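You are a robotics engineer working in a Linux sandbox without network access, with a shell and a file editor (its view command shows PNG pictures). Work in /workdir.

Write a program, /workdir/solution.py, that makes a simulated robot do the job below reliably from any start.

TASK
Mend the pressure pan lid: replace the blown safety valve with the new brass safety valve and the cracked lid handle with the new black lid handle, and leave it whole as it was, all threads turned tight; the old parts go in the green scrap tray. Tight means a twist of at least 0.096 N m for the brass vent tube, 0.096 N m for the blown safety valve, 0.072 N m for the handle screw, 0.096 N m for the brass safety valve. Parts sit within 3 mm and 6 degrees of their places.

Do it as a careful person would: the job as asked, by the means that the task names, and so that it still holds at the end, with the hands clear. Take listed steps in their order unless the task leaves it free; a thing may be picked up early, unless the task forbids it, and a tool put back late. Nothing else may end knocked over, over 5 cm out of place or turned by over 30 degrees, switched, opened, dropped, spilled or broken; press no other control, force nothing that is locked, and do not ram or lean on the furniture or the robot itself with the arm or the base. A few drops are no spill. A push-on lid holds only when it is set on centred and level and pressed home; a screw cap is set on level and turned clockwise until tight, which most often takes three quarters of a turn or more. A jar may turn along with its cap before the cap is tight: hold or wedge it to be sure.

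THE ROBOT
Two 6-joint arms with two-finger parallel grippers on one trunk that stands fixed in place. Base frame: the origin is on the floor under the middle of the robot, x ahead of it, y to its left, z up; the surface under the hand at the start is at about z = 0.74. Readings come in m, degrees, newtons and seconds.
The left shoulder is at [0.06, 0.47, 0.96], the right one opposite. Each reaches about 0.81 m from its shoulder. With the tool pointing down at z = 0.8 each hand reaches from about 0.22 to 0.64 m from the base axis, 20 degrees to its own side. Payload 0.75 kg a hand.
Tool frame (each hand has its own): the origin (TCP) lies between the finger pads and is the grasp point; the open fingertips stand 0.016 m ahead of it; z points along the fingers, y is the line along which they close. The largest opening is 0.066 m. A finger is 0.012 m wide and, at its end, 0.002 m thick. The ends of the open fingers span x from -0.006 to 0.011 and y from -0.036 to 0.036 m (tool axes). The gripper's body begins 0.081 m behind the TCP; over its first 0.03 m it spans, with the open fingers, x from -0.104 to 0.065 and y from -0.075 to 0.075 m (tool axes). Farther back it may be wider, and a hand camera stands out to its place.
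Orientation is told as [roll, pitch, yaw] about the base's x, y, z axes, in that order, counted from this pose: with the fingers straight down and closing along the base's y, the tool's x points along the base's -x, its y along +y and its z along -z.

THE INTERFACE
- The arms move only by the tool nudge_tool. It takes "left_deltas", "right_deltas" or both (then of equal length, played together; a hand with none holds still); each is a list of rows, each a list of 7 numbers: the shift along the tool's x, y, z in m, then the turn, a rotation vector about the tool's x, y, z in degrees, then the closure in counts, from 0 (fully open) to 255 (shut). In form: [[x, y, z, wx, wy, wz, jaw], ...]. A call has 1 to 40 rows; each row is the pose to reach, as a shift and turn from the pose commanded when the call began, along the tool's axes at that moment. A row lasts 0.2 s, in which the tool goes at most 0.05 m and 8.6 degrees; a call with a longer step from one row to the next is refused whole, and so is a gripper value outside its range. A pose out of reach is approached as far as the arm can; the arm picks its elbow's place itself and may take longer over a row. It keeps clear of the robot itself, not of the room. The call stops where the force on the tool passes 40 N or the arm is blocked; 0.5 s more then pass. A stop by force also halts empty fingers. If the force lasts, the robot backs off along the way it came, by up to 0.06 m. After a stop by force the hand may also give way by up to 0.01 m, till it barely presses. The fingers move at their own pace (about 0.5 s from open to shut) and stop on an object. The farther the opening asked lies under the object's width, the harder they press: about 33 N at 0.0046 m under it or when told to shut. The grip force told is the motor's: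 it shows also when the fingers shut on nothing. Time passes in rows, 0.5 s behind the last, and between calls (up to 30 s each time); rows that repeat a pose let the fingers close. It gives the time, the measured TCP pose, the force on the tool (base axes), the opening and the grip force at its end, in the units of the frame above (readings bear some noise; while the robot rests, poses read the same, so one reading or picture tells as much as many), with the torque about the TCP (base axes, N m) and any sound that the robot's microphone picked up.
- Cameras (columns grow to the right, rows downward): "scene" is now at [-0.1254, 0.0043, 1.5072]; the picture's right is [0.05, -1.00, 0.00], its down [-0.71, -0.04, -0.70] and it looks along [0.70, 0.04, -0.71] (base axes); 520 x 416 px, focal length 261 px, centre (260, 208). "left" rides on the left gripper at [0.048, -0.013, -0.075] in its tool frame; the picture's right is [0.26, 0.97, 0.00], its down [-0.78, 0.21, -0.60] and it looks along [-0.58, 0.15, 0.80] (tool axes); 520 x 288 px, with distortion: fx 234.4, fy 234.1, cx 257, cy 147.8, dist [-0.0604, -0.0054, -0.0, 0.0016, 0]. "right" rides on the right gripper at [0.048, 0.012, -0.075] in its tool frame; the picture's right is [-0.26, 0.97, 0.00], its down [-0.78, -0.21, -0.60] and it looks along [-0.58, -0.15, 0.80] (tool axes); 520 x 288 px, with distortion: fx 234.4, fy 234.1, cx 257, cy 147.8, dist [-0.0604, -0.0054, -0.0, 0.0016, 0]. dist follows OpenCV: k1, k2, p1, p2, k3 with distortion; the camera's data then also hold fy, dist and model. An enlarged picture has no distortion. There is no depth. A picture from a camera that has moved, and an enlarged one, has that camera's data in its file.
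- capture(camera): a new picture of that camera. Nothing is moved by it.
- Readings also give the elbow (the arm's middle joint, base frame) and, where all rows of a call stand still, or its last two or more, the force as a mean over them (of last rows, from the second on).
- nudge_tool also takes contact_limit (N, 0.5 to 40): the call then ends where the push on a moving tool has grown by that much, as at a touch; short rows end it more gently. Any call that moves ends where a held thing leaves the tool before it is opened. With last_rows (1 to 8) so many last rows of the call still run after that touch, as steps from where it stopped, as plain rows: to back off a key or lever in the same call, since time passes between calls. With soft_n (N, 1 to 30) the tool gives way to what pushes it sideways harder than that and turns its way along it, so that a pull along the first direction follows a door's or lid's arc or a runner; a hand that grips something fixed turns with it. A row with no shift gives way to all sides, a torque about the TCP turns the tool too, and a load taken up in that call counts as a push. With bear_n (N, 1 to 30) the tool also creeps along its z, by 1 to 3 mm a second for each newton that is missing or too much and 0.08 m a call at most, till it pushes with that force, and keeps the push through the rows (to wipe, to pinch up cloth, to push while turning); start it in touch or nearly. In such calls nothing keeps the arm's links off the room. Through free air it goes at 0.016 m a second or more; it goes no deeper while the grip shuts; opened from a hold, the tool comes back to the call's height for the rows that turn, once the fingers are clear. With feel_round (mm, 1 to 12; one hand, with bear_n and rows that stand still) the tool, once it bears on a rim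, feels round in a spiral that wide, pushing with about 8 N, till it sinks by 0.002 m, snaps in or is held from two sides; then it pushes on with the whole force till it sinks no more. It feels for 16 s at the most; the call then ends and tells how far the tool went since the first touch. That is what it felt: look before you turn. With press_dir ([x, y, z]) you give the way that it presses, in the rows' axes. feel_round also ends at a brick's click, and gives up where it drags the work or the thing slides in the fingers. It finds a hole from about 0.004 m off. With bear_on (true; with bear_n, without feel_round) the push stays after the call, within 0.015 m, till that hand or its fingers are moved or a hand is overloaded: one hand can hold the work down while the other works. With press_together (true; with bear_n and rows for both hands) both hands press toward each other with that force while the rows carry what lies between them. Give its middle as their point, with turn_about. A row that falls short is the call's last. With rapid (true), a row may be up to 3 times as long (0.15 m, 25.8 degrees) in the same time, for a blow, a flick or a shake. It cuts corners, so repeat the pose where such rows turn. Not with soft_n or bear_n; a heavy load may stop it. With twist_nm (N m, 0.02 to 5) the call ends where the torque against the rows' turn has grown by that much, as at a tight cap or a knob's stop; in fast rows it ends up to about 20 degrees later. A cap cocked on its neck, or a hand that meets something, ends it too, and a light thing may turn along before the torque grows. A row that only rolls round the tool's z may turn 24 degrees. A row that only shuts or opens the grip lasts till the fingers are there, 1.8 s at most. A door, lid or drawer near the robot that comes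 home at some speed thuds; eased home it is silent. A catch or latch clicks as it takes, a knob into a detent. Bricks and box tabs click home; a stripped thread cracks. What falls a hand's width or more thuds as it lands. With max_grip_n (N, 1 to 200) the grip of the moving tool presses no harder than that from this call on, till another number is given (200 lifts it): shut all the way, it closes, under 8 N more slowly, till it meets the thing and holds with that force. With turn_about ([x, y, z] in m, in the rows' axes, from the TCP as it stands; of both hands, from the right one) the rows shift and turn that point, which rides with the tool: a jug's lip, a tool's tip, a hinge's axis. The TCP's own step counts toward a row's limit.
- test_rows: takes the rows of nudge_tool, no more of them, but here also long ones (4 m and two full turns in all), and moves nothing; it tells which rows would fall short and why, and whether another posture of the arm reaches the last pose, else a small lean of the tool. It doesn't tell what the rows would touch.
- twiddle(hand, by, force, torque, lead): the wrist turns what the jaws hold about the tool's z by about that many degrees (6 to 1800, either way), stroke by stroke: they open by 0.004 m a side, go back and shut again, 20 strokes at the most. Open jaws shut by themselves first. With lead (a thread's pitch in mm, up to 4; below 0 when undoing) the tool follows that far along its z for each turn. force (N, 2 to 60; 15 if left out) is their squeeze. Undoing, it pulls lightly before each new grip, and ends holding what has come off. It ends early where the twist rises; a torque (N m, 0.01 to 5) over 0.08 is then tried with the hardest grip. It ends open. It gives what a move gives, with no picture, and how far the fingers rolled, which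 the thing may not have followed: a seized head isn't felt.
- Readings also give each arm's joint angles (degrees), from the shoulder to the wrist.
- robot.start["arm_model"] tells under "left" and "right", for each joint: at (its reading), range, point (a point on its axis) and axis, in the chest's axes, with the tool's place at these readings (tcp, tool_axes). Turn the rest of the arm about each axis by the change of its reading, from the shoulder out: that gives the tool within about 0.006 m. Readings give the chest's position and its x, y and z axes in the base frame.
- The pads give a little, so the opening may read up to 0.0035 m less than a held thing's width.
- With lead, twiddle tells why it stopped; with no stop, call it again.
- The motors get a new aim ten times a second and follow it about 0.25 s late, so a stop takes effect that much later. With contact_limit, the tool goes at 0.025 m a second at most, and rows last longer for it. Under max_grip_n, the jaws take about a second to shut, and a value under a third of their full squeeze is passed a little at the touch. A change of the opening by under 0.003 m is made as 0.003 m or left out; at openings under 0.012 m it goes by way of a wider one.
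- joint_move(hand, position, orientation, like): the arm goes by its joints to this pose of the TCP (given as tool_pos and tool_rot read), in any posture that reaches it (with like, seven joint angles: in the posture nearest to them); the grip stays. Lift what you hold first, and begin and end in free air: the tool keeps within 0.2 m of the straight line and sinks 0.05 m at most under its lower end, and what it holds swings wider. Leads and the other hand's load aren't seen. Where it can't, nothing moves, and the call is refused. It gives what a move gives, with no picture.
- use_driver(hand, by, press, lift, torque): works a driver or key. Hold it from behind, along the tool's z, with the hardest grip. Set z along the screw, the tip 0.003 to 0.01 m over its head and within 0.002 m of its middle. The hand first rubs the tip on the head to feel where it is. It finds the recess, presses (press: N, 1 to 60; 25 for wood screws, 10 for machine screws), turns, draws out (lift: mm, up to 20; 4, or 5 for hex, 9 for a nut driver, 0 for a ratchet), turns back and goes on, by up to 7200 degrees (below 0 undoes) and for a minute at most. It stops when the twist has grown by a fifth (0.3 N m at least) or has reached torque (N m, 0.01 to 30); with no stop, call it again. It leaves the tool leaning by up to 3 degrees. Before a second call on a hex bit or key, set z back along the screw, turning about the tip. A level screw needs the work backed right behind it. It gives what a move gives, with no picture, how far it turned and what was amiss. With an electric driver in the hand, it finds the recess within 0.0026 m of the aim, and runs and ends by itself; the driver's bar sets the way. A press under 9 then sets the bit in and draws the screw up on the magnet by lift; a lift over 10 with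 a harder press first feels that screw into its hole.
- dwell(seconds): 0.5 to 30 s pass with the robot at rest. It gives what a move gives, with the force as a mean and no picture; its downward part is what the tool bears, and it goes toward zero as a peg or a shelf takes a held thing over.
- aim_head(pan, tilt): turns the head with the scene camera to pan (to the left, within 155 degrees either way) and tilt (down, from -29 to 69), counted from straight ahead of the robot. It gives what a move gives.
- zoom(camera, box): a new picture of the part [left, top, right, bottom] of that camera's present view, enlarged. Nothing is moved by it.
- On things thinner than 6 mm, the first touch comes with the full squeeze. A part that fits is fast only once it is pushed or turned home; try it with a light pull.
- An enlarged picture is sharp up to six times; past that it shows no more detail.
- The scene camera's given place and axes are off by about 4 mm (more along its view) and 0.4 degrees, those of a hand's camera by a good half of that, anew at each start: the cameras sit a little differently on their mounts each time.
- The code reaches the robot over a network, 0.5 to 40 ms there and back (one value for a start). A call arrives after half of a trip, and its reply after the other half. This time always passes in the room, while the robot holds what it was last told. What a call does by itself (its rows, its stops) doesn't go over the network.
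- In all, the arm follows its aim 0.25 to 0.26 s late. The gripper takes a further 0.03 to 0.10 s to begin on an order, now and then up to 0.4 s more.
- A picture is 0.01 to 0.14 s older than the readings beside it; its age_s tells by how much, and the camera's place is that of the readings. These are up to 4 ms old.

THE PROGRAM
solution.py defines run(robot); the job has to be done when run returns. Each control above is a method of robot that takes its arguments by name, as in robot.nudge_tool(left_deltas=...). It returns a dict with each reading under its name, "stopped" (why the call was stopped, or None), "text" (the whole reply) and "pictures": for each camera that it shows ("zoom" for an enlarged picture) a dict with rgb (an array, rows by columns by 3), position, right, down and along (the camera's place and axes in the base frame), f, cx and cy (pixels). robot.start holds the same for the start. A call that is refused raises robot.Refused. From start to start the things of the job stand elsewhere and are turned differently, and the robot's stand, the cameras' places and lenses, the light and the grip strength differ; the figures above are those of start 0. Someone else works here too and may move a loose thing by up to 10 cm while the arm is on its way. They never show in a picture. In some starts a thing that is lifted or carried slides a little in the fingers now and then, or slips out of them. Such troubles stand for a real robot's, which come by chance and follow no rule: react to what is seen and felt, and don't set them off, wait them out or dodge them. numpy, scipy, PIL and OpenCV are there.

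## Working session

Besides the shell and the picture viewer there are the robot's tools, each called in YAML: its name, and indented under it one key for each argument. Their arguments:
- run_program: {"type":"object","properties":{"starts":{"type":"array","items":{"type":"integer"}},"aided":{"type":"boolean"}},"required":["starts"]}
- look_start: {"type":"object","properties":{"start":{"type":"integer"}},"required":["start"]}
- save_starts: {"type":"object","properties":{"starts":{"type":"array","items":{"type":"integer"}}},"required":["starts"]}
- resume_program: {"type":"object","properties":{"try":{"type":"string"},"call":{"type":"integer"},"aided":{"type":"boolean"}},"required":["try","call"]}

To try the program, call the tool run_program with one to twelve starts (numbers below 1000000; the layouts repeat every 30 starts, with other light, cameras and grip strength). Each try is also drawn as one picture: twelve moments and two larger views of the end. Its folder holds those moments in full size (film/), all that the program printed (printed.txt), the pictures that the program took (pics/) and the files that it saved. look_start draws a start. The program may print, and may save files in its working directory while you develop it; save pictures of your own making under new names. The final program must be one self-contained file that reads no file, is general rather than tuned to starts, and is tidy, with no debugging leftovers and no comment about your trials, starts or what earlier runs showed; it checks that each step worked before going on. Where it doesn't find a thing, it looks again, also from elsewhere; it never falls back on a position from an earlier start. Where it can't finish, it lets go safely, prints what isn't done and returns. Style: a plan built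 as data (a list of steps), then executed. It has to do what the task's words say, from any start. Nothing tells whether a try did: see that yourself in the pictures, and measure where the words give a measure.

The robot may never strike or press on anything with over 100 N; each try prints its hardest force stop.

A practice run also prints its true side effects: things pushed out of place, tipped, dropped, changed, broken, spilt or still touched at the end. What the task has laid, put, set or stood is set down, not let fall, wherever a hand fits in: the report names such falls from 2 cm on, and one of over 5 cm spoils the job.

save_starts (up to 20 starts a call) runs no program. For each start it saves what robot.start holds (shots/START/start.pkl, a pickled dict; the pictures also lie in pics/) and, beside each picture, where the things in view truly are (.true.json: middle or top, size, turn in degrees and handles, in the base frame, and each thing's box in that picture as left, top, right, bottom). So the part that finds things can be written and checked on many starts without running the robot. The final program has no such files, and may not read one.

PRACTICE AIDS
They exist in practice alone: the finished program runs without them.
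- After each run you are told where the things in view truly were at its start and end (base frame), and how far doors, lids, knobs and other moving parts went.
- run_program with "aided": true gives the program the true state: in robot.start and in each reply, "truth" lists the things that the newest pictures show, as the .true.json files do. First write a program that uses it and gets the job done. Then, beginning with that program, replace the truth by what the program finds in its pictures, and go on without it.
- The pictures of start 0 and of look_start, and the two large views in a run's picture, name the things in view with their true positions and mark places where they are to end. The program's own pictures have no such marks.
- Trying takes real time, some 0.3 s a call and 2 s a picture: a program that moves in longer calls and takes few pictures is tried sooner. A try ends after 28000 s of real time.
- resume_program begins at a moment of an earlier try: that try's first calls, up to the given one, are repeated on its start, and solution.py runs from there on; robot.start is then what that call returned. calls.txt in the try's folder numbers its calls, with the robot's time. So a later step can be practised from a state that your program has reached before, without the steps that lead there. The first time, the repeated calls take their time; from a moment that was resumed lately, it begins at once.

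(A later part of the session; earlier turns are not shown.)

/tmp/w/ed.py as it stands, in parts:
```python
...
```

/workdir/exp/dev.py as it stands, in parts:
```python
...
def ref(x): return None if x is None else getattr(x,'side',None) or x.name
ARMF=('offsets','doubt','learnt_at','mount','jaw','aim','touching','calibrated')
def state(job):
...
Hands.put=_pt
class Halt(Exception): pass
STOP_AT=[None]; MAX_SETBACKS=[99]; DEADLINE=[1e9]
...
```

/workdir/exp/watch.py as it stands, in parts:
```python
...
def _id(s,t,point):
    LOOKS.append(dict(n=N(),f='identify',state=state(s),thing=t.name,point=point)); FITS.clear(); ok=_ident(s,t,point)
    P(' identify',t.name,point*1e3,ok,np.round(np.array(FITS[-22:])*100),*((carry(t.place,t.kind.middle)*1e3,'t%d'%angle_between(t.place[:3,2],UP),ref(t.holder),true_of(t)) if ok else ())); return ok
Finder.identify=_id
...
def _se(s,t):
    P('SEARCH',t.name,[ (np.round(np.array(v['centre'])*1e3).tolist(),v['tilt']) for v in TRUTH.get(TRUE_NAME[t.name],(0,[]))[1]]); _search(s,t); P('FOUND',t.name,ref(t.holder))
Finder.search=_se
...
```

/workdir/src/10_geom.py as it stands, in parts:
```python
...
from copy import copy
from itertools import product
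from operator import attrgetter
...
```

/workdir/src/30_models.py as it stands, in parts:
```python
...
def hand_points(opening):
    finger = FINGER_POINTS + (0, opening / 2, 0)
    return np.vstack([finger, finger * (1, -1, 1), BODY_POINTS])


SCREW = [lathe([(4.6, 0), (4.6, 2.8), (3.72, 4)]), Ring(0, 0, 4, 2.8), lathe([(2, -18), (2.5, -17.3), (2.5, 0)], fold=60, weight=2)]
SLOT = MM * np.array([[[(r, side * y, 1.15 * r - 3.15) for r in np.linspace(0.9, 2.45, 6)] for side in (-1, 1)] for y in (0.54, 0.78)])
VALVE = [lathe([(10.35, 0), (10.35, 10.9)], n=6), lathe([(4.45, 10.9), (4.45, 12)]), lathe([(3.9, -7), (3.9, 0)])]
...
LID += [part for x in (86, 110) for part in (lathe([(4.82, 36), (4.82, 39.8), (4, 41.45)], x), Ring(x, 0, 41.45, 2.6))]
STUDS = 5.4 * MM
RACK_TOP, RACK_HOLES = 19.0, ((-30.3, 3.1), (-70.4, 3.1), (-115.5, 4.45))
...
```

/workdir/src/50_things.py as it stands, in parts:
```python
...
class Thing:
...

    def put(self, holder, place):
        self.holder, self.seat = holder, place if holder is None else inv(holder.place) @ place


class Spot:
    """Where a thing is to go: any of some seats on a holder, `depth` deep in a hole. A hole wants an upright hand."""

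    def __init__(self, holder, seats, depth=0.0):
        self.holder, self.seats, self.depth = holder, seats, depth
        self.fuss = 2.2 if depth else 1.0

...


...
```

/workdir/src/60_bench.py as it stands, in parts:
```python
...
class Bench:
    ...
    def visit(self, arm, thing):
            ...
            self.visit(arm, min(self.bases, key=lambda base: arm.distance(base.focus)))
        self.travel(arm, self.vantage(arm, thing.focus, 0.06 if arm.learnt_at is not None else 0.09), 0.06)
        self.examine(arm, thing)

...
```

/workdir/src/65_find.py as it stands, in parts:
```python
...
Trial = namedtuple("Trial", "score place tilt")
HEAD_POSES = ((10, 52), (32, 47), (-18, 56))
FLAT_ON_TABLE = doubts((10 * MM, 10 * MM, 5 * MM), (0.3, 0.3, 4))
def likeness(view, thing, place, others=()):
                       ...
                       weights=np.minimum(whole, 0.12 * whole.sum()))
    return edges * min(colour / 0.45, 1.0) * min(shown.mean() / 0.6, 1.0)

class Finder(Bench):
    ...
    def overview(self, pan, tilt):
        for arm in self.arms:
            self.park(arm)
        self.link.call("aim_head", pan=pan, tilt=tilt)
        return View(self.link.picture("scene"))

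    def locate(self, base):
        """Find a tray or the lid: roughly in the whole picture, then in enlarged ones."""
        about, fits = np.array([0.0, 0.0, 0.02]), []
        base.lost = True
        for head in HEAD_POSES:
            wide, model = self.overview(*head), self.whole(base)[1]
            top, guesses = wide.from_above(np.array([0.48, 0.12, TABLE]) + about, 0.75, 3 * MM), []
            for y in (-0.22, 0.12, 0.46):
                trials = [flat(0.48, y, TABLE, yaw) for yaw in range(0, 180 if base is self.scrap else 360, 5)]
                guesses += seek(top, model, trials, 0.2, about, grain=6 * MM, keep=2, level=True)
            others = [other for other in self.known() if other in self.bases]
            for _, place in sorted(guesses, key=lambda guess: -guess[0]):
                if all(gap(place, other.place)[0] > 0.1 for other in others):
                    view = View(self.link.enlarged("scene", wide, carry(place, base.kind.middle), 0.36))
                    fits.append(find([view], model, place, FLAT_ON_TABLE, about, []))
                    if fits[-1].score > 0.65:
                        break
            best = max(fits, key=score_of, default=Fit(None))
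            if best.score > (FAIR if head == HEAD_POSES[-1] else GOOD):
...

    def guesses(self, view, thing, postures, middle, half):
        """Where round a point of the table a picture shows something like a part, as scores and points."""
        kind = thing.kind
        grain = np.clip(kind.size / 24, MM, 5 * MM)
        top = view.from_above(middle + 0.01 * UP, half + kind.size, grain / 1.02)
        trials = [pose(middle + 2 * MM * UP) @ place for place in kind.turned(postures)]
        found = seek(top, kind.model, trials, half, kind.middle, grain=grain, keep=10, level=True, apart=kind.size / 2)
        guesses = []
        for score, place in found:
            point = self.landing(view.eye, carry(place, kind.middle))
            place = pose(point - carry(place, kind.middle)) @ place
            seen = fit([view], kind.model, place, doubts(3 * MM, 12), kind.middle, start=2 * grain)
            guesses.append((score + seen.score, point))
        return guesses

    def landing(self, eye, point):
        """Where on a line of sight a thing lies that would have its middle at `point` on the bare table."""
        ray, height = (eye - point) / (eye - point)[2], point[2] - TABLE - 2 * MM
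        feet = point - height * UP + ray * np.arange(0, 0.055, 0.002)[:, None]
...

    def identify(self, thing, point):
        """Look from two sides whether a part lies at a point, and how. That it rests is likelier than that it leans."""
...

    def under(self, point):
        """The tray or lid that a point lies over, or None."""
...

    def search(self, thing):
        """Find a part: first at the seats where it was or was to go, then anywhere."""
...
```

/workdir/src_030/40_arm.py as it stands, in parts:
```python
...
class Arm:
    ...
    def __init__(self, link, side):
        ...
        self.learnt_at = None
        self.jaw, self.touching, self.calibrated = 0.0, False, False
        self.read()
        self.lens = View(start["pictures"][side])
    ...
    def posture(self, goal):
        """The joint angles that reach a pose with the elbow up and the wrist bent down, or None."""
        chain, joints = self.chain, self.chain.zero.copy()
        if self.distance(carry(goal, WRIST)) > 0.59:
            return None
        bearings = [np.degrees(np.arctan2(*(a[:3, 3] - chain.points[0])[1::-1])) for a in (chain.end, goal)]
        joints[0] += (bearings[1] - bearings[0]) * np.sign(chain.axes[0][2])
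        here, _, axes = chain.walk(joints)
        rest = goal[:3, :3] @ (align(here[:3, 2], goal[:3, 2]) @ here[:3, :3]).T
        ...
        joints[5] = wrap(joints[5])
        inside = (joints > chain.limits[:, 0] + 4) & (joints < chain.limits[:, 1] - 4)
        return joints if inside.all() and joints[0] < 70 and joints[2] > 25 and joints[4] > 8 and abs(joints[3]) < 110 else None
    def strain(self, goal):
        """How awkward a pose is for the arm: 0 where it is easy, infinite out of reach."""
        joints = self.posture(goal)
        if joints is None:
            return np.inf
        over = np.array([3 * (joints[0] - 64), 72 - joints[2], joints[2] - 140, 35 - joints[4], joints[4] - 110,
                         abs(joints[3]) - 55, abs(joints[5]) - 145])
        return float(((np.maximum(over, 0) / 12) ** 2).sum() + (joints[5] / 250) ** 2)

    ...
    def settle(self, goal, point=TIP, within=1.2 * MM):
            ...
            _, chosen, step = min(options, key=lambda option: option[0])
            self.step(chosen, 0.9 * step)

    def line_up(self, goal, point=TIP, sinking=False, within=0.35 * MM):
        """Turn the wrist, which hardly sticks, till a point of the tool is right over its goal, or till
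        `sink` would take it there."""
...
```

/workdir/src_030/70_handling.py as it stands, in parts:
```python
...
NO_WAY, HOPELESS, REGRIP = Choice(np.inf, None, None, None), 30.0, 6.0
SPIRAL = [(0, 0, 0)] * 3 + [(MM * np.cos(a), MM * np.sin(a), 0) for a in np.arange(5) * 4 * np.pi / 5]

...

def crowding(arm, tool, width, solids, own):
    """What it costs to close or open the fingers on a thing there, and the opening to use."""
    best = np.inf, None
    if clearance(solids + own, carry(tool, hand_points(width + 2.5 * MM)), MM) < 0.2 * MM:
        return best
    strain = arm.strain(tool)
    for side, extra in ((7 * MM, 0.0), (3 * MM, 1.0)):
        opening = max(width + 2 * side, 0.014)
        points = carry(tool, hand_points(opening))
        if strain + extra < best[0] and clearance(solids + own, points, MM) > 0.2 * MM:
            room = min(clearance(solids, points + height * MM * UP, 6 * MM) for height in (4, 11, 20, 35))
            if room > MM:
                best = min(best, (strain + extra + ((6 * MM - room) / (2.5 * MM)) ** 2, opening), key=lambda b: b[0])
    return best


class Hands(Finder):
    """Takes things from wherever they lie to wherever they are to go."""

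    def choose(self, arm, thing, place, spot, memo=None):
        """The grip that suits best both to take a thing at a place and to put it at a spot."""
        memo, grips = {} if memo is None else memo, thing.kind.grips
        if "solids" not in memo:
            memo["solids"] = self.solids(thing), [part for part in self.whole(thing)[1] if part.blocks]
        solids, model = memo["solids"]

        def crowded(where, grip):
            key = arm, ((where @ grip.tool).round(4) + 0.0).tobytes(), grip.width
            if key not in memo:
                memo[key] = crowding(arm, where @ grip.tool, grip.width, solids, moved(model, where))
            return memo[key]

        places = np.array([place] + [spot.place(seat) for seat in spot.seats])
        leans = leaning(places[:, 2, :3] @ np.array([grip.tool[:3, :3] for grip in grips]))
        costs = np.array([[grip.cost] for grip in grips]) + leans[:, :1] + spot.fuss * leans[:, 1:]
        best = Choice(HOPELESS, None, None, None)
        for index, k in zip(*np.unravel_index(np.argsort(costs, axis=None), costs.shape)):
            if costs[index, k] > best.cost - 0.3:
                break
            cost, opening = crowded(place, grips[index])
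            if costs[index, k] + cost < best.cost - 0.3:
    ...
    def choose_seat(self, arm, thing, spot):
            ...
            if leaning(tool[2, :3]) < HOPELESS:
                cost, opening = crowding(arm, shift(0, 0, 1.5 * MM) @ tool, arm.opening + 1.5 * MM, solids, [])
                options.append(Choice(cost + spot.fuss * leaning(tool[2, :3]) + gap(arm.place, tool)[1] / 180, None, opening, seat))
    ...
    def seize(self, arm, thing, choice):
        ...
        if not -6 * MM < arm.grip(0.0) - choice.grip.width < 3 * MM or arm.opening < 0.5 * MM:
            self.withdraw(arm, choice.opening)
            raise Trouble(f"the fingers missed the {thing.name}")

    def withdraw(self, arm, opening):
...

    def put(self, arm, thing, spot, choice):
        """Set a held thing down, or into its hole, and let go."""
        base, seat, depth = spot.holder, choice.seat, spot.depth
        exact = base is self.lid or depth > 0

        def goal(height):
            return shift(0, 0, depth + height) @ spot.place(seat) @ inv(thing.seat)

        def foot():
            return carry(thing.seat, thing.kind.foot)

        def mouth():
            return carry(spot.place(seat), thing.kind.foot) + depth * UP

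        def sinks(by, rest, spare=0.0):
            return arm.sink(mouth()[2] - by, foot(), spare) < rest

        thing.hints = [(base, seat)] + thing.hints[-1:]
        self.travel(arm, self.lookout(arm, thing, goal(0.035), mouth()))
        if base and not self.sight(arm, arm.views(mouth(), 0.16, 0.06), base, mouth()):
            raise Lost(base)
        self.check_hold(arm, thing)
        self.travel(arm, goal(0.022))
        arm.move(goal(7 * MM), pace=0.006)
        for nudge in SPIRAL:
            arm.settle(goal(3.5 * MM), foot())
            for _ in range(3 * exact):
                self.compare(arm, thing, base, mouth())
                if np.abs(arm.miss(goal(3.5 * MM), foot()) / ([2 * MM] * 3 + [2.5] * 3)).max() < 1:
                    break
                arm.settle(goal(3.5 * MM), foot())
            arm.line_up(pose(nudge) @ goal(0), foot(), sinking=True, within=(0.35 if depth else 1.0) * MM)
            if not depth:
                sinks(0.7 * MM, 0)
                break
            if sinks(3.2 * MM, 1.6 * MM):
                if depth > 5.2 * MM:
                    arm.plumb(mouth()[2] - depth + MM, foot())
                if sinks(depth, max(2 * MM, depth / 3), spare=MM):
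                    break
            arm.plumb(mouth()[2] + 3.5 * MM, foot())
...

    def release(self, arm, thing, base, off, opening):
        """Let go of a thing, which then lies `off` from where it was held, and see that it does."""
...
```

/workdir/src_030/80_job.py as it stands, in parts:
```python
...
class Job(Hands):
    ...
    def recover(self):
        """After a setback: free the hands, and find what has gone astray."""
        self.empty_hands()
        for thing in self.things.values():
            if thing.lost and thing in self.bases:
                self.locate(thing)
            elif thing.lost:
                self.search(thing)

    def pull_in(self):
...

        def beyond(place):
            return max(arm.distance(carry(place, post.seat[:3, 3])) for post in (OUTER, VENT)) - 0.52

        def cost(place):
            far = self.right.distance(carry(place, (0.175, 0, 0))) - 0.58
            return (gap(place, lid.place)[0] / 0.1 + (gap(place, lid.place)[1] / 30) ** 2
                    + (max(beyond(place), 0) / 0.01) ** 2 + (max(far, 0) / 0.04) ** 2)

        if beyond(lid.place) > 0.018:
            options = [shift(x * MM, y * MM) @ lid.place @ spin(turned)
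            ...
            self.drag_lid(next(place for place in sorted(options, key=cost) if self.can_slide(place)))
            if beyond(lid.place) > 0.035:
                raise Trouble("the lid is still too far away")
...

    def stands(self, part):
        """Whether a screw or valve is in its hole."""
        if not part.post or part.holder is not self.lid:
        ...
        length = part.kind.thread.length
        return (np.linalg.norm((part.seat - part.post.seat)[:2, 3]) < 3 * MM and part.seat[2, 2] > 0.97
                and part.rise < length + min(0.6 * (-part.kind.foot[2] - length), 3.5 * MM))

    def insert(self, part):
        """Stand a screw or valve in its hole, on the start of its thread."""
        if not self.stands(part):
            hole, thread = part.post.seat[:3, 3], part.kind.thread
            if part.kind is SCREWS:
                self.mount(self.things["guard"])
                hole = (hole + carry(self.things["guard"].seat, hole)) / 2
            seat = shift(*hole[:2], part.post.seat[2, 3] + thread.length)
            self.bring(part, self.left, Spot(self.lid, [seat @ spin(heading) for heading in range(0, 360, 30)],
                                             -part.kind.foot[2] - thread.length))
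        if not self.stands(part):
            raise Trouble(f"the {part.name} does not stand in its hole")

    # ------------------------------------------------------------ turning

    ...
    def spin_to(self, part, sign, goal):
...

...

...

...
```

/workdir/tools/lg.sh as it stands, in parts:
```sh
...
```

View /workdir/view/v1.png

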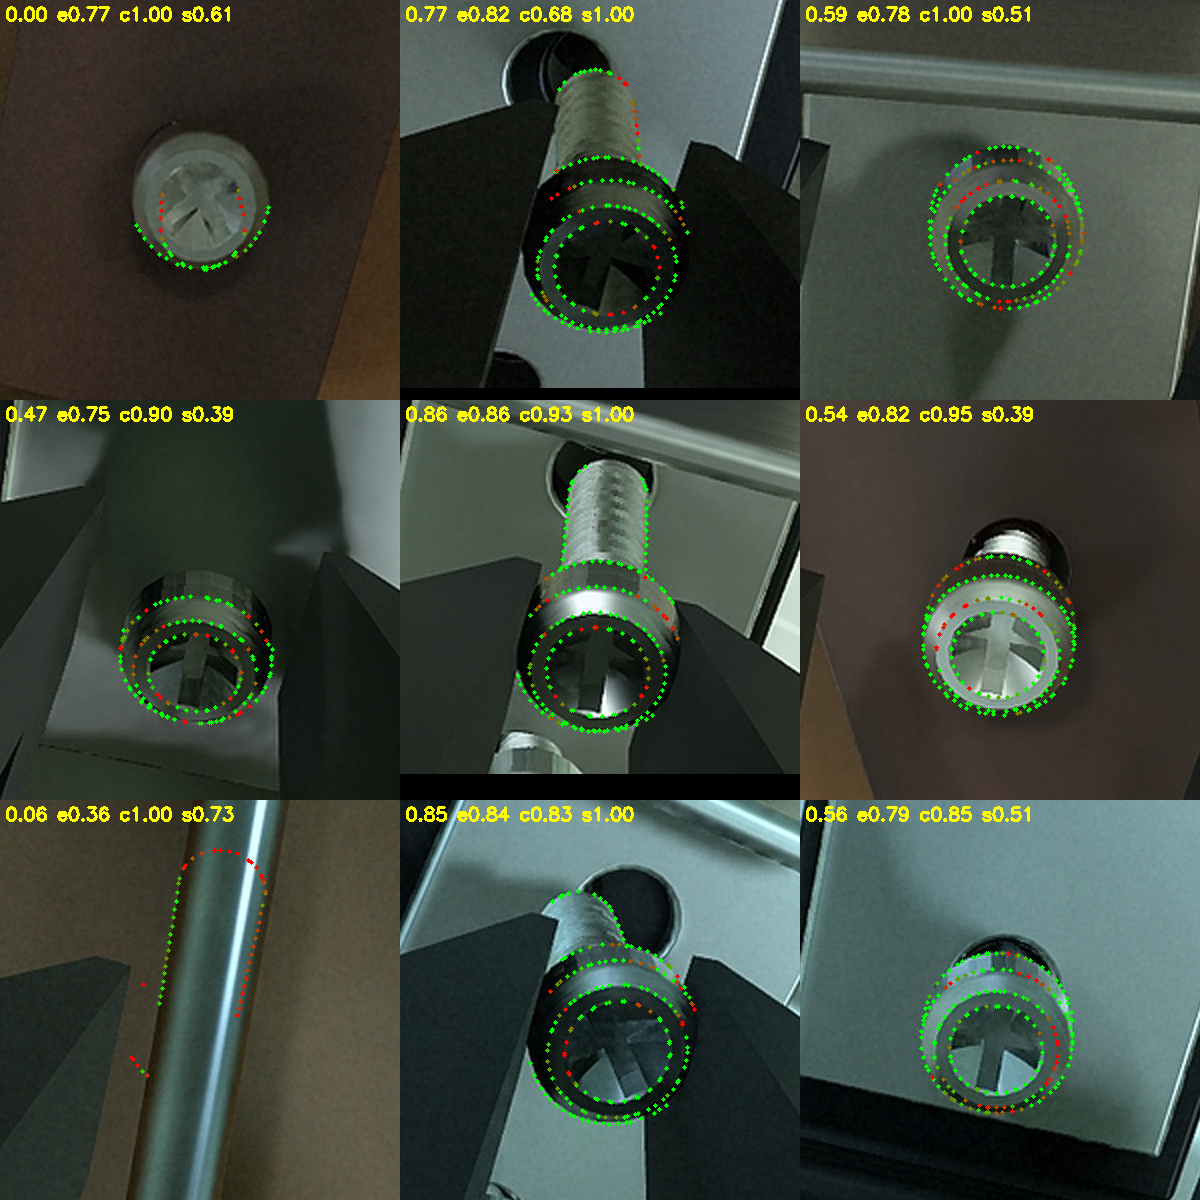

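```bash
cd /workdir && cat > /tmp/w/e3.py <<'E'
exec(open('/tmp/w/ed.py').read())
edit('src/65_find.py',("min(shown.mean() / 0.6, 1.0)","min(shown.mean() / 0.42, 1.0)"))
cut('src/65_find.py','    def guesses(self','    def landing(','''    def guesses(self, view, thing, postures, middle, half):
        """Where round a point of the table a picture shows something like a part, as scores and points."""
        kind = thing.kind
        grain = np.clip(kind.size / 24, MM, 5 * MM)
        top = view.from_above(middle + 0.01 * UP, half + kind.size, grain / 1.02)
        ground = top.at_height(np.indices(top.rgb.shape[1::-1]).T, TABLE).reshape(-1, 3)
        mask = tinted(top.smooth, thing.tint) & (self.brink(ground) > -0.01).reshape(top.rgb.shape[:2])
        trials = [pose(middle + 2 * MM * UP) @ place for place in kind.turned(postures)]
        guesses = []
        for score, place in seek(top, kind.model, trials, half, kind.middle, grain=grain, keep=12, level=True,
                                 apart=min(kind.size / 2, 0.04), patch=(kind.body, mask)):
            point = self.landing(view.eye, carry(place, kind.middle))
            place = pose(point - carry(place, kind.middle)) @ place
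            seen = fit([view], kind.model, place, doubts(3 * MM, 12), kind.middle, start=2 * grain)
            guesses.append((score + (seen.score + likeness(view, thing, seen.place)) / 2, point))
        return guesses

''')
E
python3 /tmp/w/e3.py; cat > /tmp/w/g1.py <<'E'
"""Replay recorded guesses calls: rank of the true place."""
import os; os.environ['OMP_NUM_THREADS']='1'; os.environ['OPENBLAS_NUM_THREADS']='1'
import sys,re,glob; sys.path.insert(0,'/workdir/tools')
from rp import *
cv2.setNumThreads(1); QUIET[0]=True
for run in sorted(glob.glob('/workdir/runs/030_*')+glob.glob('/workdir/runs/029_*'))[int(sys.argv[1])::2]:
    name=run.split('/')[-1]; L=open(run+'/log.txt').read().split('\n'); R=None; done=set()
    for i,l in enumerate(L):
        m=re.match(r'#(\d+) SEARCH (.*?) \[',l)
        if not m: continue
        n0,tn=int(m.group(1)),m.group(2)
        if (tn,n0>100) in done: continue
        done.add((tn,n0>100)); R=R or Run(name); job=R.job; gs=[]
        for x in L[i+1:]:
            if 'FOUND' in x or '>>>' in x: break
            g=re.match(r'#(\d+)   guesses (\d+) \[\s*(\S+)\s+(\S+?)\s*\] (.*)',x)
            if g and R.pics[int(g.group(2))]['cam']=='scene' and int(g.group(2)) not in [a for a,_,_ in gs]: gs.append((int(g.group(2)),np.array([float(g.group(3))*1e-3,float(g.group(4))*1e-3,TABLE]),g.group(5)))
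        gs=[g for g in gs if g[0]<n0+25]
        if not gs: continue
        ls=[x for x in R.looks if x['n']>=n0]
        if not ls: continue
        restore(job,ls[0]['state'],True); t=job.things[tn]; t.lost=True
        tr=None
        for k in range(gs[0][0]-1,min(gs[0][0]+400,len(R.D['calls']))):
            tr=[x for x in R.call(k)['reply'].get('truth') or [] if x['name']==TRUE_NAME[tn] and 'centre' in x]
            tr=[x for x in tr if not job.twin_at(t,np.array(x['centre']))]
            if tr: break
        if not tr: print(name,tn,'no truth'); continue
        c=np.array(tr[0]['centre']); t0=time.time(); line=''
        for post in ([t.kind.rests,t.kind.leans] if t.kind.thread else [t.kind.rests]):
            half=0.1 if t.kind.thread else 0.1+t.kind.size/4
            allg=[g for n,mid,_ in gs for g in job.guesses(View(R.picture(n)),t,post,mid,half)]
            allg=sorted([g for g in allg if job.brink(g[1][None])[0]>-0.01 and not job.twin_at(t,g[1])],key=lambda g:-g[0])
            ok=[np.linalg.norm((p-c)[:2])<(0.04 if t.kind.size>0.1 else 0.022) for _,p in allg]
            line+=' | rank %s %s best false %.2f'%((ok.index(True),'%.2f'%allg[ok.index(True)][0],max(s for (s,_),o in zip(allg,ok) if not o)) if any(ok) else ('-','',allg[0][0]))
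        print(name,n0,tn,(c*1e3).round(),'t%d'%tr[0]['tilt'],line,'%.0fs'%(time.time()-t0),flush=True)
E
(python3 /tmp/w/g1.py 0 > /tmp/w/o1 2>&1 & python3 /tmp/w/g1.py 1 > /tmp/w/o2 2>&1; wait); sort -k3,4 /tmp/w/o1 /tmp/w/o2
```

```text
Still running in the background as job /tmp/bash_jobs.1000/c78b40109f2b (pid 12204).
```

```bash
sort -k3,4 /tmp/w/o1 /tmp/w/o2
```

```text
030_start31 491 guard [454. 116. 779.] t0  | rank -  best false 1.19 7s
030_start32 471 guard [493. 390. 755.] t0  | rank 0 1.29 best false 0.98 5s
029_start2 469 guard [495. 390. 755.] t0  | rank -  best false 1.03 5s
030_start41 492 guard [533. 227. 779.] t0  | rank -  best false 1.06 8s
030_start16 1100 inner screw [294. 281. 743.] t82  | rank 13 0.93 best false 1.18 | rank 5 1.14 best false 1.40 11s
029_start16 869 new handle [422. 441. 772.] t90  | rank 0 1.15 best false 0.78 6s
030_start41 909 new handle [546. 499. 782.] t89  | rank 1 0.83 best false 0.90 8s
029_start0 27 new valve [502. 551. 749.] t0  | rank 0 1.38 best false 0.78 | rank 0 1.38 best false 1.05 40s
029_start1 28 new valve [530. 556. 749.] t0  | rank 0 1.38 best false 0.74 | rank 0 1.38 best false 0.90 40s
029_start10 27 new valve [272. 395. 762.] t0  | rank 0 1.39 best false 0.73 | rank 0 1.39 best false 1.00 39s
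029_start11 27 new valve [572. 607. 749.] t0  | rank 0 1.42 best false 0.91 | rank 0 1.42 best false 0.96 41s
029_start16 27 new valve [316. 197. 749.] t0  | rank 0 1.37 best false 0.78 | rank 0 1.37 best false 0.90 45s
029_start2 27 new valve [266. 320. 749.] t0  | rank 0 1.33 best false 0.85 | rank 0 1.39 best false 0.99 43s
029_start3 27 new valve [409. 578. 749.] t90  | rank 0 1.06 best false 0.91 | rank 0 1.07 best false 1.06 38s
029_start4 27 new valve [370. 379. 753.] t44  | rank 0 1.10 best false 0.93 | rank 0 1.42 best false 0.95 38s
029_start5 27 new valve [311. 430. 753.] t0  | rank 0 1.19 best false 0.84 | rank 0 1.23 best false 0.91 48s
029_start7 27 new valve [404. 475. 749.] t0  | rank 0 1.43 best false 0.86 | rank 0 1.43 best false 1.08 37s
029_start7 844 new valve [403.  36. 777.] t0  | rank 0 1.43 best false 0.82 | rank 0 1.47 best false 1.06 42s
029_start8 27 new valve [464. 425. 758.] t134  | rank 1 0.80 best false 0.82 | rank 0 1.07 best false 0.86 40s
029_start8 723 new valve [462. 416. 753.] t90  | rank 0 1.13 best false 0.80 | rank 0 1.18 best false 0.93 40s
029_start9 27 new valve [447. 574. 749.] t90  | rank 0 1.23 best false 0.86 | rank 0 1.24 best false 0.96 44s
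030_start16 27 new valve [316. 197. 749.] t0  | rank 0 1.37 best false 0.82 | rank 0 1.37 best false 0.98 38s
030_start30 27 new valve [502. 551. 749.] t0  | rank 0 1.37 best false 0.95 | rank 0 1.37 best false 1.02 38s
030_start31 27 new valve [530. 556. 749.] t0  | rank 0 1.34 best false 0.85 | rank 0 1.34 best false 1.05 42s
030_start32 26 new valve [266. 320. 749.] t0  | rank 0 1.29 best false 0.81 | rank 0 1.26 best false 1.02 38s
030_start33 27 new valve [409. 578. 749.] t90  | rank 0 1.13 best false 0.86 | rank 0 1.12 best false 0.94 37s
030_start34 27 new valve [370. 379. 753.] t44  | rank 0 1.05 best false 0.81 | rank 0 1.41 best false 0.97 33s
030_start37 27 new valve [404. 475. 749.] t0  | rank 0 1.29 best false 0.84 | rank 0 1.29 best false 1.03 38s
030_start37 696 new valve [374.  43. 777.] t0  | rank 0 1.41 best false 0.81 | rank 0 1.41 best false 0.99 25s
030_start41 27 new valve [572. 607. 749.] t0  | rank 0 1.32 best false 0.87 | rank 0 1.23 best false 0.91 38s
030_start42 27 new valve [365. 355. 749.] t0  | rank 0 1.34 best false 0.79 | rank 0 1.41 best false 0.81 46s
030_start47 27 new valve [261. 336. 749.] t90  | rank 0 1.37 best false 0.88 | rank 0 1.33 best false 0.93 43s
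030_start8 27 new valve [464. 425. 758.] t134  | rank 0 0.91 best false 0.87 | rank 0 1.04 best false 0.82 41s
030_start30 645 outer screw [295.  49. 751.] t0  | rank -  best false 1.21 | rank -  best false 1.22 11s
030_start34 1326 outer screw [524. 222. 751.] t1  | rank 12 1.01 best false 1.13 | rank 20 1.06 best false 1.27 18s
```

```bash
cd /workdir && cat > /tmp/w/e4.py <<'E'
exec(open('/tmp/w/ed.py').read())
# ---- finder
cut('src/65_find.py','    def identify(self','    def under(','''    def candidates(self, thing):
        """Points to look at closely for a part: the best guesses of each scan, and ever farther round where it was."""
        last, pitch = self.tray.focus if thing.seat is None else thing.focus, 0.04 + thing.kind.size / 6
        steps = sorted(product(range(-3, 4), repeat=2), key=np.linalg.norm) if thing.seat is not None else []
        tiles = [(last[0] + pitch * x, last[1] + pitch * y, TABLE + 2 * MM + thing.kind.size / 6) for x, y in steps]
        tiles, pool, tried = [self.landing(tile + UP, np.array(tile)) for tile in tiles], [], []

        def fresh(point):
            return (self.brink(point[None])[0] > -0.01 and not self.twin_at(thing, point)
                    and all(np.linalg.norm(point - other) > 0.015 for other in tried))

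        for count, guesses in enumerate(self.scans(thing, last)):
            pool = sorted(pool + guesses, key=lambda guess: (2 if steps else 0.6) * np.linalg.norm(guess[1] - last) - guess[0])
            likely = (point for score, point in pool if score > max(1.02 - 0.1 * count, 0.75))
            for point in chain(islice(filter(fresh, likely), 2), filter(fresh, tiles[9 * count:9 * count + 9])):
                tried.append(point)
                yield point

    def identify(self, thing, point):
        """Look from two sides whether a part lies near a point, and how. That it rests is likelier than that it leans."""
        arm, kind = self.nearest_arm(point), thing.kind
        grain, trials = np.clip(kind.size / 40, 0.5 * MM, 3 * MM), None
        if arm.learnt_at is None:
            self.visit(arm, min(self.bases, key=lambda base: arm.distance(base.focus)))
        for side in (0, 70):
            tool = min((self.vantage(arm, point, 0.06 + kind.size / 3, turned) for turned in (side, -side)), key=arm.strain)
            if arm.strain(tool) == np.inf:
                return NOTHING
            self.travel(arm, tool, 0.06)
            if self.under(point):
                self.sight(arm, arm.views(point, 0.2), self.under(point), point)
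            views, others = arm.views(point, kind.size + (0.025 if trials else 0.055)), self.hiders(arm, point, thing)
            solids = self.solids(thing, self.things["screwdriver"])

            def trial(method, place, tilt, slack):
                seen = method(views, kind.model, place, doubts(slack, (tilt, tilt, 8), place[:3, :3].T), kind.middle, others)
                return Trial(seen.score, seen.place, tilt)

            def weighed(one):
                floats = abs(clearance(solids, carry(one.place, kind.points), 0.03))
                misses = sum(np.linalg.norm(carry(one.place, kind.middle) - miss) < 0.012 for miss in thing.misses)
                score = np.sqrt(one.score * likeness(views[0], thing, one.place, others)) + 0.05 * (one.tilt < 5)
                return one._replace(score=score - max(floats - 6 * MM, 0.0) / 0.04 - 0.1 * misses)

            if trials:
                pairs = [(old, weighed(trial(find, old.place, old.tilt, 3 * MM))) for old in trials if old.score > FAIR]
                trials = [new._replace(score=0.4 * old.score + 0.6 * new.score) for old, new in pairs]
            else:
                trials, patch = [], (kind.body, tinted(views[0].smooth, thing.tint))
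                for postures, tilt in ((kind.rests, 2.5), (kind.leans, 9.0)):
                    fans = [[pose(point - carry(place, kind.middle)) @ place for place in kind.turned([one])] for one in postures]
                    fits = [trial(fit, place, tilt, 6 * MM) for fan in fans for _, place in seek(
                        views[0], kind.model, fan, 0.024 + kind.size / 10, kind.middle, others, grain, level=True, patch=patch)]
                    trials += sorted(map(weighed, sorted(fits, key=score_of)[-8:]), key=score_of)[-3:]
            best = max(trials, key=score_of, default=NOTHING)
            if best.score < 0.5 or self.twin_at(thing, carry(best.place, kind.middle)):
                return NOTHING
            point = carry(best.place, kind.middle)
        return best

''')
cut('src/65_find.py','    def search(self',None,'''    def is_at(self, thing, holder, seat):
        """Go and see whether a part is at a seat."""
        thing.holder, thing.seat, thing.lost = holder, seat, False
        arm = self.nearest_arm(thing.focus)
        try:
            views = self.visit(arm, thing)
        except Lost:
            if thing.lost:
                return False
            thing.lost = True
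            raise
        others = self.hiders(arm, thing.focus, thing)
        misses = sum(np.linalg.norm(carry(thing.place, thing.kind.middle) - miss) < 0.012 for miss in thing.misses)
        thing.lost = max(likeness(view, thing, thing.place, others) for view in views) < 0.45 + 0.1 * misses
        return not thing.lost

    def search(self, thing):
        """Find a part: first at the seats where it was or was to go, then anywhere. The longer it takes,
        the poorer a likeness will do."""
        last = thing.holder, thing.seat
        for holder, seat in [hint for hint in thing.hints if gap(Spot(hint[0], []).place(hint[1]), thing.place)[0] < 0.05]:
            if self.is_at(thing, holder, seat):
                return
        (thing.holder, thing.seat), thing.lost, thing.hints, best = last, True, [], NOTHING
        for count, point in enumerate(self.candidates(thing)):
            best = max(best, self.identify(thing, point), key=score_of)
            if best.score > max(0.71 - 0.004 * count, 0.56):
                thing.put(self.under(carry(best.place, thing.kind.middle)), best.place)
                thing.lost, thing.seen, thing.viewer = False, True, None
                return
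        raise Trouble(f"the {thing.name} is nowhere to be seen")
''')
edit('src/65_find.py',('''HEAD_POSES = ''','''NOTHING = Trial(0.0, None, None)
HEAD_POSES = '''))
edit('src/10_geom.py',("from itertools import product","from itertools import chain, islice, product"))
edit('src/60_bench.py',('''0.09), 0.06)
        self.examine(arm, thing)''','''0.09), 0.06)
        return self.examine(arm, thing)'''))
# ---- arm
edit('src/40_arm.py',
('''        self.jaw, self.touching, self.calibrated = 0.0, False, False
''','''        self.jaw, self.touching, self.calibrated, self.shunned = 0.0, False, False, []
'''),
('''        """How awkward a pose is for the arm: 0 where it is easy, infinite out of reach."""
        joints = self.posture(goal)
        if joints is None:
            return np.inf
''','''        """How awkward a pose is for the arm: 0 where it is easy, infinite out of reach or at the robot's own
        stand. Poses like those in which something went wrong count as awkward."""
        joints, body = self.posture(goal), carry(goal, BODY_POINTS)
        if joints is None or ((body[:, 0] < 0.18) & (body[:, 2] < 0.93)).any():
            return np.inf
        mishaps = sum(distance < 0.03 and angle < 14 for distance, angle in (gap(goal, tool) for tool in self.shunned))
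'''),
("+ (joints[5] / 250) ** 2)","+ (joints[5] / 250) ** 2 + 2.5 * mishaps)"),
('''            self.step(chosen, 0.9 * step)
''','''            self.step(chosen, 0.9 * step)
        if np.linalg.norm(self.miss(goal, point)[:3]) > 0.01:
            raise Trouble(f"the {self.side} hand does not get to its place")
'''),
('''        chain, joints = self.chain, self.chain.zero.copy()
''','''        links, joints = self.chain, self.chain.zero.copy()
'''),
('''- chain.points[0])[1::-1])) for a in (chain.end, goal)]''','''- links.points[0])[1::-1])) for a in (links.end, goal)]'''),
('''np.sign(chain.axes[0][2])
        here, _, axes = chain.walk(joints)''','''np.sign(links.axes[0][2])
        here, _, axes = links.walk(joints)'''),
("(joints > chain.limits[:, 0] + 4) & (joints < chain.limits[:, 1] - 4)","(joints > links.limits[:, 0] + 4) & (joints < links.limits[:, 1] - 4)"))
edit('src/30_models.py',('''    return np.vstack([finger, finger * (1, -1, 1), BODY_POINTS])

''','''    return np.vstack([finger, finger * (1, -1, 1), BODY_POINTS])


SWAY = 0.03 * np.maximum(TIP[2] - 0.02 - hand_points(0.0)[:, 2], 0.0)
'''),("STUDS = 5.4 * MM","STUDS, STUD_THREAD = 5.4 * MM, 2.65 * MM"))
edit('src/50_things.py',('''    """Where a thing is to go: any of some seats on a holder, `depth` deep in a hole. A hole wants an upright hand."""

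    def __init__(self, holder, seats, depth=0.0):
        self.holder, self.seats, self.depth = holder, seats, depth
''','''    """Where a thing is to go: any of some seats on a holder, `depth` deep in a hole, which may lead through
    some loose `plates`. A hole wants an upright hand."""

    def __init__(self, holder, seats, depth=0.0, plates=()):
        self.holder, self.seats, self.depth, self.plates = holder, seats, depth, plates
'''))
# ---- handling
cut('src/70_handling.py','def crowding(','class Hands','''def crowding(arm, tool, width, solids, own):
    """What it costs to come down there, close or open the fingers on a thing and go up, and the opening to use."""
    best, shut = (np.inf, None), carry(tool, hand_points(width + 2.5 * MM))

    def room(points):
        if clearance(solids + own, points, MM, SWAY) < 0.2 * MM:
            return 0.0
        return min(clearance(solids, points + height * MM * UP, 6 * MM, SWAY) for height in (4, 11, 20, 35))

    least = room(shut)
    strain = np.inf if least < MM else max(arm.strain(tool), arm.strain(shift(0, 0, 0.05) @ tool) - 3)
    for side, extra in ((7 * MM, 0.0), (3 * MM, 1.0)):
        opening = max(width + 2 * side, 0.014)
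        if strain + extra < best[0]:
            spare = min(room(carry(tool, hand_points(opening))), least)
            if spare > MM:
                best = min(best, (strain + extra + ((6 * MM - spare) / (2.5 * MM)) ** 2, opening), key=lambda b: b[0])
    return best


class Fitting:
    """A held thing on the way to its seat, from which heights are counted. `error` is how far the camera
    misjudges the thing's place in the fingers."""

    def __init__(self, arm, thing, spot, seat):
        self.arm, self.thing, self.spot, self.seat = arm, thing, spot, seat
        self.error = np.zeros(3)

    @property
    def foot(self):
        return carry(self.thing.seat, self.thing.kind.foot) - self.error

    @property
    def height(self):
        return self.arm.height(self.foot) - self.point(0.0)[2]

    def point(self, height):
        return carry(self.spot.place(self.seat), self.thing.kind.foot) + height * UP

    def tool(self, height):
        return shift(0, 0, height) @ self.spot.place(self.seat) @ inv(self.thing.seat) @ pose(self.error)

    def holes(self):
        """How far aside the hole of each plate lies."""
        offs = [carry(plate.place, self.seat[:3, 3]) - self.spot.place(self.seat)[:3, 3] for plate in self.spot.plates]
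        return np.array(offs or [np.zeros(3)]) * (1, 1, 0)

    def aim(self, height, aside=(0, 0, 0), within=0.35 * MM):
        self.arm.line_up(pose(aside) @ self.tool(height), self.foot, sinking=True, within=within)

    def sink(self, height, spare=0.0):
        return self.arm.sink(self.point(height)[2], self.foot, spare)

    def plumb(self, height):
        self.arm.plumb(self.point(height)[2], self.foot)

    def lift(self, height):
        for _ in range(3):
            if self.height < height - MM:
                self.plumb(height)

    def learn(self):
        """The thing stands on the hole's rim: what it seems higher or lower is an error along the line of sight."""
        ray, off = unit(self.foot - self.arm.mount[:3, 3]), self.height - self.spot.depth
        if (-1.0 if self.spot.plates else -2.5) * MM < off < 2.5 * MM:
            self.error = self.error + 0.5 * off * ray / (self.arm.place[2, :3] @ ray)


''')
edit('src/70_handling.py',
("SPIRAL = [(0, 0, 0)] * 3 + [(MM * np.cos(a), MM * np.sin(a), 0) for a in np.arange(5) * 4 * np.pi / 5]",
 "SPIRAL = [(0, 0, 0)] * 4 + [(0.8 * MM * np.cos(a), 0.8 * MM * np.sin(a), 0) for a in np.arange(5) * 4 * np.pi / 5]"),
("crowding(arm, shift(0, 0, 1.5 * MM) @ tool, arm.opening + 1.5 * MM, solids, [])","crowding(arm, shift(0, 0, 1.5 * MM + spot.depth / 4) @ tool, arm.opening + 1.5 * MM, solids, [])"),
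('''            self.withdraw(arm, choice.opening)
            raise Trouble(f"the fingers missed the {thing.name}")
''','''            thing.misses.append(carry(thing.place, thing.kind.middle))
            self.withdraw(arm, choice.opening)
            raise Lost(thing)
'''))
cut('src/70_handling.py','    def put(self','    def release(','''    def put(self, arm, thing, spot, choice):
        """Set a held thing down, or into its hole, and let go."""
        way, base, depth = Fitting(arm, thing, spot, choice.seat), spot.holder, spot.depth
        thing.hints = [(base, choice.seat)] + thing.hints[-1:]
        self.travel(arm, self.lookout(arm, thing, way.tool(depth + 0.035), way.point(depth)))
        if base and not self.sight(arm, arm.views(way.point(depth), 0.16, 0.06), base, way.point(depth)):
            raise Lost(base)
        self.check_hold(arm, thing)
        self.travel(arm, way.tool(depth + 0.022))
        arm.move(way.tool(depth + 7 * MM), pace=0.006)
        if depth:
            self.plug(way)
        else:
            self.hover(way, looks=3 * (base is self.lid))
            way.aim(0.0, within=MM)
            way.sink(-0.7 * MM)
            if base is self.lid:
                self.trim(arm, thing)
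        off = way.point(0.0) - carry(thing.place, thing.kind.foot)
        self.release(arm, thing, base, off if depth else off * UP, choice.opening)

    def hover(self, way, looks=3):
        """Bring a held thing close over its place."""
        arm, height = way.arm, way.spot.depth + 3.5 * MM
        arm.settle(way.tool(height), way.foot)
        for _ in range(looks):
            self.compare(arm, way.thing, way.spot.holder, way.point(way.spot.depth))
            if np.abs(arm.miss(way.tool(height), way.foot) / ([2 * MM] * 3 + [2.5] * 3)).max() < 1:
                return
            arm.settle(way.tool(height), way.foot)

    def plug(self, way):
        """Peck at a hole till a held thing is in it. Give up where something else is in the way or shifts."""
        depth, start = way.spot.depth, way.point(0.0)
        for nudge in SPIRAL:
            self.hover(way)
            holes = way.holes()
            if np.linalg.norm(holes[0] - holes[-1]) > 2.2 * MM or np.linalg.norm(way.point(0.0) - start) > 0.014:
                break
            way.aim(depth, holes.mean(0) + nudge)
            if way.sink(depth - 3.2 * MM) < 1.6 * MM:
                if depth > 5.2 * MM:
                    way.plumb(MM)
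                if way.sink(0.0, spare=MM) < max(2 * MM, depth / 3):
                    return self.find_stud(way)
            else:
                self.compare(way.arm, way.thing, way.spot.holder, way.point(depth))
                way.learn()
            if way.height > depth + 3.5 * MM:
                break
            way.lift(depth + 4 * MM)
        raise Trouble(f"the {way.thing.name} does not go into its place")

    def find_stud(self, way):
        """Under the plates, peck on till a screw's tip has dropped into its stud."""
        for nudge in SPIRAL[2:7] if way.spot.plates else []:
            if way.height < 1.2 * MM:
                return
            way.lift(STUD_THREAD + 2.5 * MM)
            way.aim(STUD_THREAD, nudge)
            way.sink(-0.5 * MM)

''')
# ---- job
edit('src/80_job.py',
('''        self.empty_hands()
        for thing in self.things.values():
            if thing.lost and thing in self.bases:
                self.locate(thing)
            elif thing.lost:
                self.search(thing)
''','''        for arm in self.arms:
            arm.shunned += [arm.place] if arm.height() < TABLE + 0.1 else []
        self.empty_hands()
        for base in self.bases:
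            if base.lost:
                self.regain(base)
        for thing in self.things.values():
            if thing.lost:
                self.search(thing)
        if self.home is not None and self.beyond(self.lid.place) > 0.035:
            self.pull_in()

    def regain(self, base):
        """Find a tray or the lid anew, and then each loose part on it by itself."""
        loose = [thing for thing in self.whole(base)[0] if thing.wound <= 0]
        self.locate(base)
        for thing in loose:
            thing.seen, thing.lost, thing.hints = False, True, [(base, thing.seat)]

    def beyond(self, place):
        """How far the lid's threads lie too far out for an upright left hand, with the lid at a place."""
        return max(self.left.distance(carry(place, post.seat[:3, 3])) for post in (OUTER, VENT)) - 0.52
'''),
('''        def beyond(place):
            return max(arm.distance(carry(place, post.seat[:3, 3])) for post in (OUTER, VENT)) - 0.52

''',''),
("(max(beyond(place), 0) / 0.01)","(max(self.beyond(place), 0) / 0.01)"),
("        if beyond(lid.place) > 0.018:","        if self.beyond(lid.place) > 0.018:"),
("            if beyond(lid.place) > 0.035:","            if self.beyond(lid.place) > 0.035:"),
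('''    def stands(self, part):
        """Whether a screw or valve is in its hole."""''','''    def stands(self, part, within=3 * MM):
        """Whether a screw or valve is in its hole."""'''),
("(part.seat - part.post.seat)[:2, 3]) < 3 * MM and","(part.seat - part.post.seat)[:2, 3]) < within and"))
cut('src/80_job.py','    def insert(self','    # ------------------------------------------------------------ turning','''    def insert(self, part):
        """Stand a screw or valve straight in its hole, on the start of its thread."""
        thread, plates = part.kind.thread, [self.things[name] for name in ("new handle", "guard") if part.kind is SCREWS]
        seats = [shift(0, 0, thread.length) @ part.post.seat @ spin(heading) for heading in range(0, 360, 30)]
        for _ in range(4):
            if self.stands(part, 3 * MM if part.wound > 0 else min(0.9 + 0.25 * part.tries, 3) * MM):
                return
            if plates:
                self.mount(plates[-1])
            self.bring(part, self.left, Spot(self.lid, seats, -part.kind.foot[2] - thread.length, plates))
            part.tries += 1
        raise Trouble(f"the {part.name} does not stand in its hole")

''')
edit('src/80_job.py',
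('''        """Turn a part that runs easily till `wound` has come to a goal. The part's height keeps that count honest."""
        arm, half, thread = self.left, part.post.half, part.kind.thread
''','''        """Turn a part that runs easily till `wound` has come to a goal. The part's height keeps that count honest.
        Tells whether it got there."""
        arm, half, thread, idle = self.left, part.post.half, part.kind.thread, 0.0
'''),
('''            if sign * (goal - part.wound) <= 0:
                return
            start = self.engage''','''            if sign * (goal - part.wound) <= 0 or sign > 0 and idle > 600 and part.rise > thread.length - MM:
                break
            start = self.engage'''),
('''                part.wound = sign * min(sign * part.wound, sign * seen)
''','''                idle += max(part.wound - seen, 0.0)
                part.wound = sign * min(sign * part.wound, sign * seen)
'''),
('''        raise Trouble(f"the {part.name} does not turn as it should")
''','''        return sign * (goal - part.wound) <= 0
'''),
('''            self.spin_to(part, -1, -0.1 * part.full - 220)
''','''            if not self.spin_to(part, -1, -0.1 * part.full - 220):
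                raise Trouble(f"the {part.name} does not come out")
'''),
('''        """Screw a part in till shortly before its seat."""
        self.insert(part)
        self.spin_to(part, 1, part.full - 130)
''','''        """Screw a part in till shortly before its seat. One that doesn't catch its thread has to come out again."""
        self.insert(part)
        if not self.spin_to(part, 1, part.full - 130):
            if part.rise > part.kind.thread.length - MM:
                self.shelve(part)
            raise Trouble(f"the {part.name} does not go in")
'''))
edit('src/90_plan.py',("        except (Trouble, job.link.robot.Refused) as trouble:","        except Exception as trouble:"),
('''    with suppress(Trouble, job.link.robot.Refused):
        job.empty_hands()''','''    with suppress(Exception):
        job.empty_hands()'''),
('''        with suppress(Trouble, job.link.robot.Refused):
            job.park(arm)''','''        with suppress(Exception):
            job.park(arm)'''))
edit('exp/dev.py',("class Halt(Exception): pass","class Halt(BaseException): pass"),
("'touching','calibrated')","'touching','calibrated','shunned')"))
edit('exp/watch.py',("""    P(' identify',t.name,point*1e3,ok,np.round(np.array(FITS[-22:])*100),*((carry(t.place,t.kind.middle)*1e3,'t%d'%angle_between(t.place[:3,2],UP),ref(t.holder),true_of(t)) if ok else ())); return ok""",
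"""    P(' identify',t.name,point*1e3,'%.2f'%ok.score,*((carry(ok.place,t.kind.middle)*1e3,'t%d'%angle_between(ok.place[:3,2],UP)) if ok.score else ()),'TRUE',[(np.round(np.array(v['centre'])*1e3).tolist(),v['tilt']) for v in TRUTH.get(TRUE_NAME[t.name],(0,[]))[1]]); return ok"""),
("P('FOUND',t.name,ref(t.holder))","P('FOUND',t.name,ref(t.holder),carry(t.place,t.kind.middle)*1e3,'t%d'%angle_between(t.place[:3,2],UP))"))
E
python3 /tmp/w/e4.py && (python3 tools/mock.py 0 1 2 3 4 5 6 7 8 9 > /tmp/w/o1 2>&1 & python3 tools/mock.py 10 11 12 13 14 15 16 17 18 19 > /tmp/w/o2 2>&1; wait); cat /tmp/w/o1 /tmp/w/o2 | cut -c1-330
```

```text
Still running in the background as job /tmp/bash_jobs.1000/ca12dd235178 (pid 12246).
```

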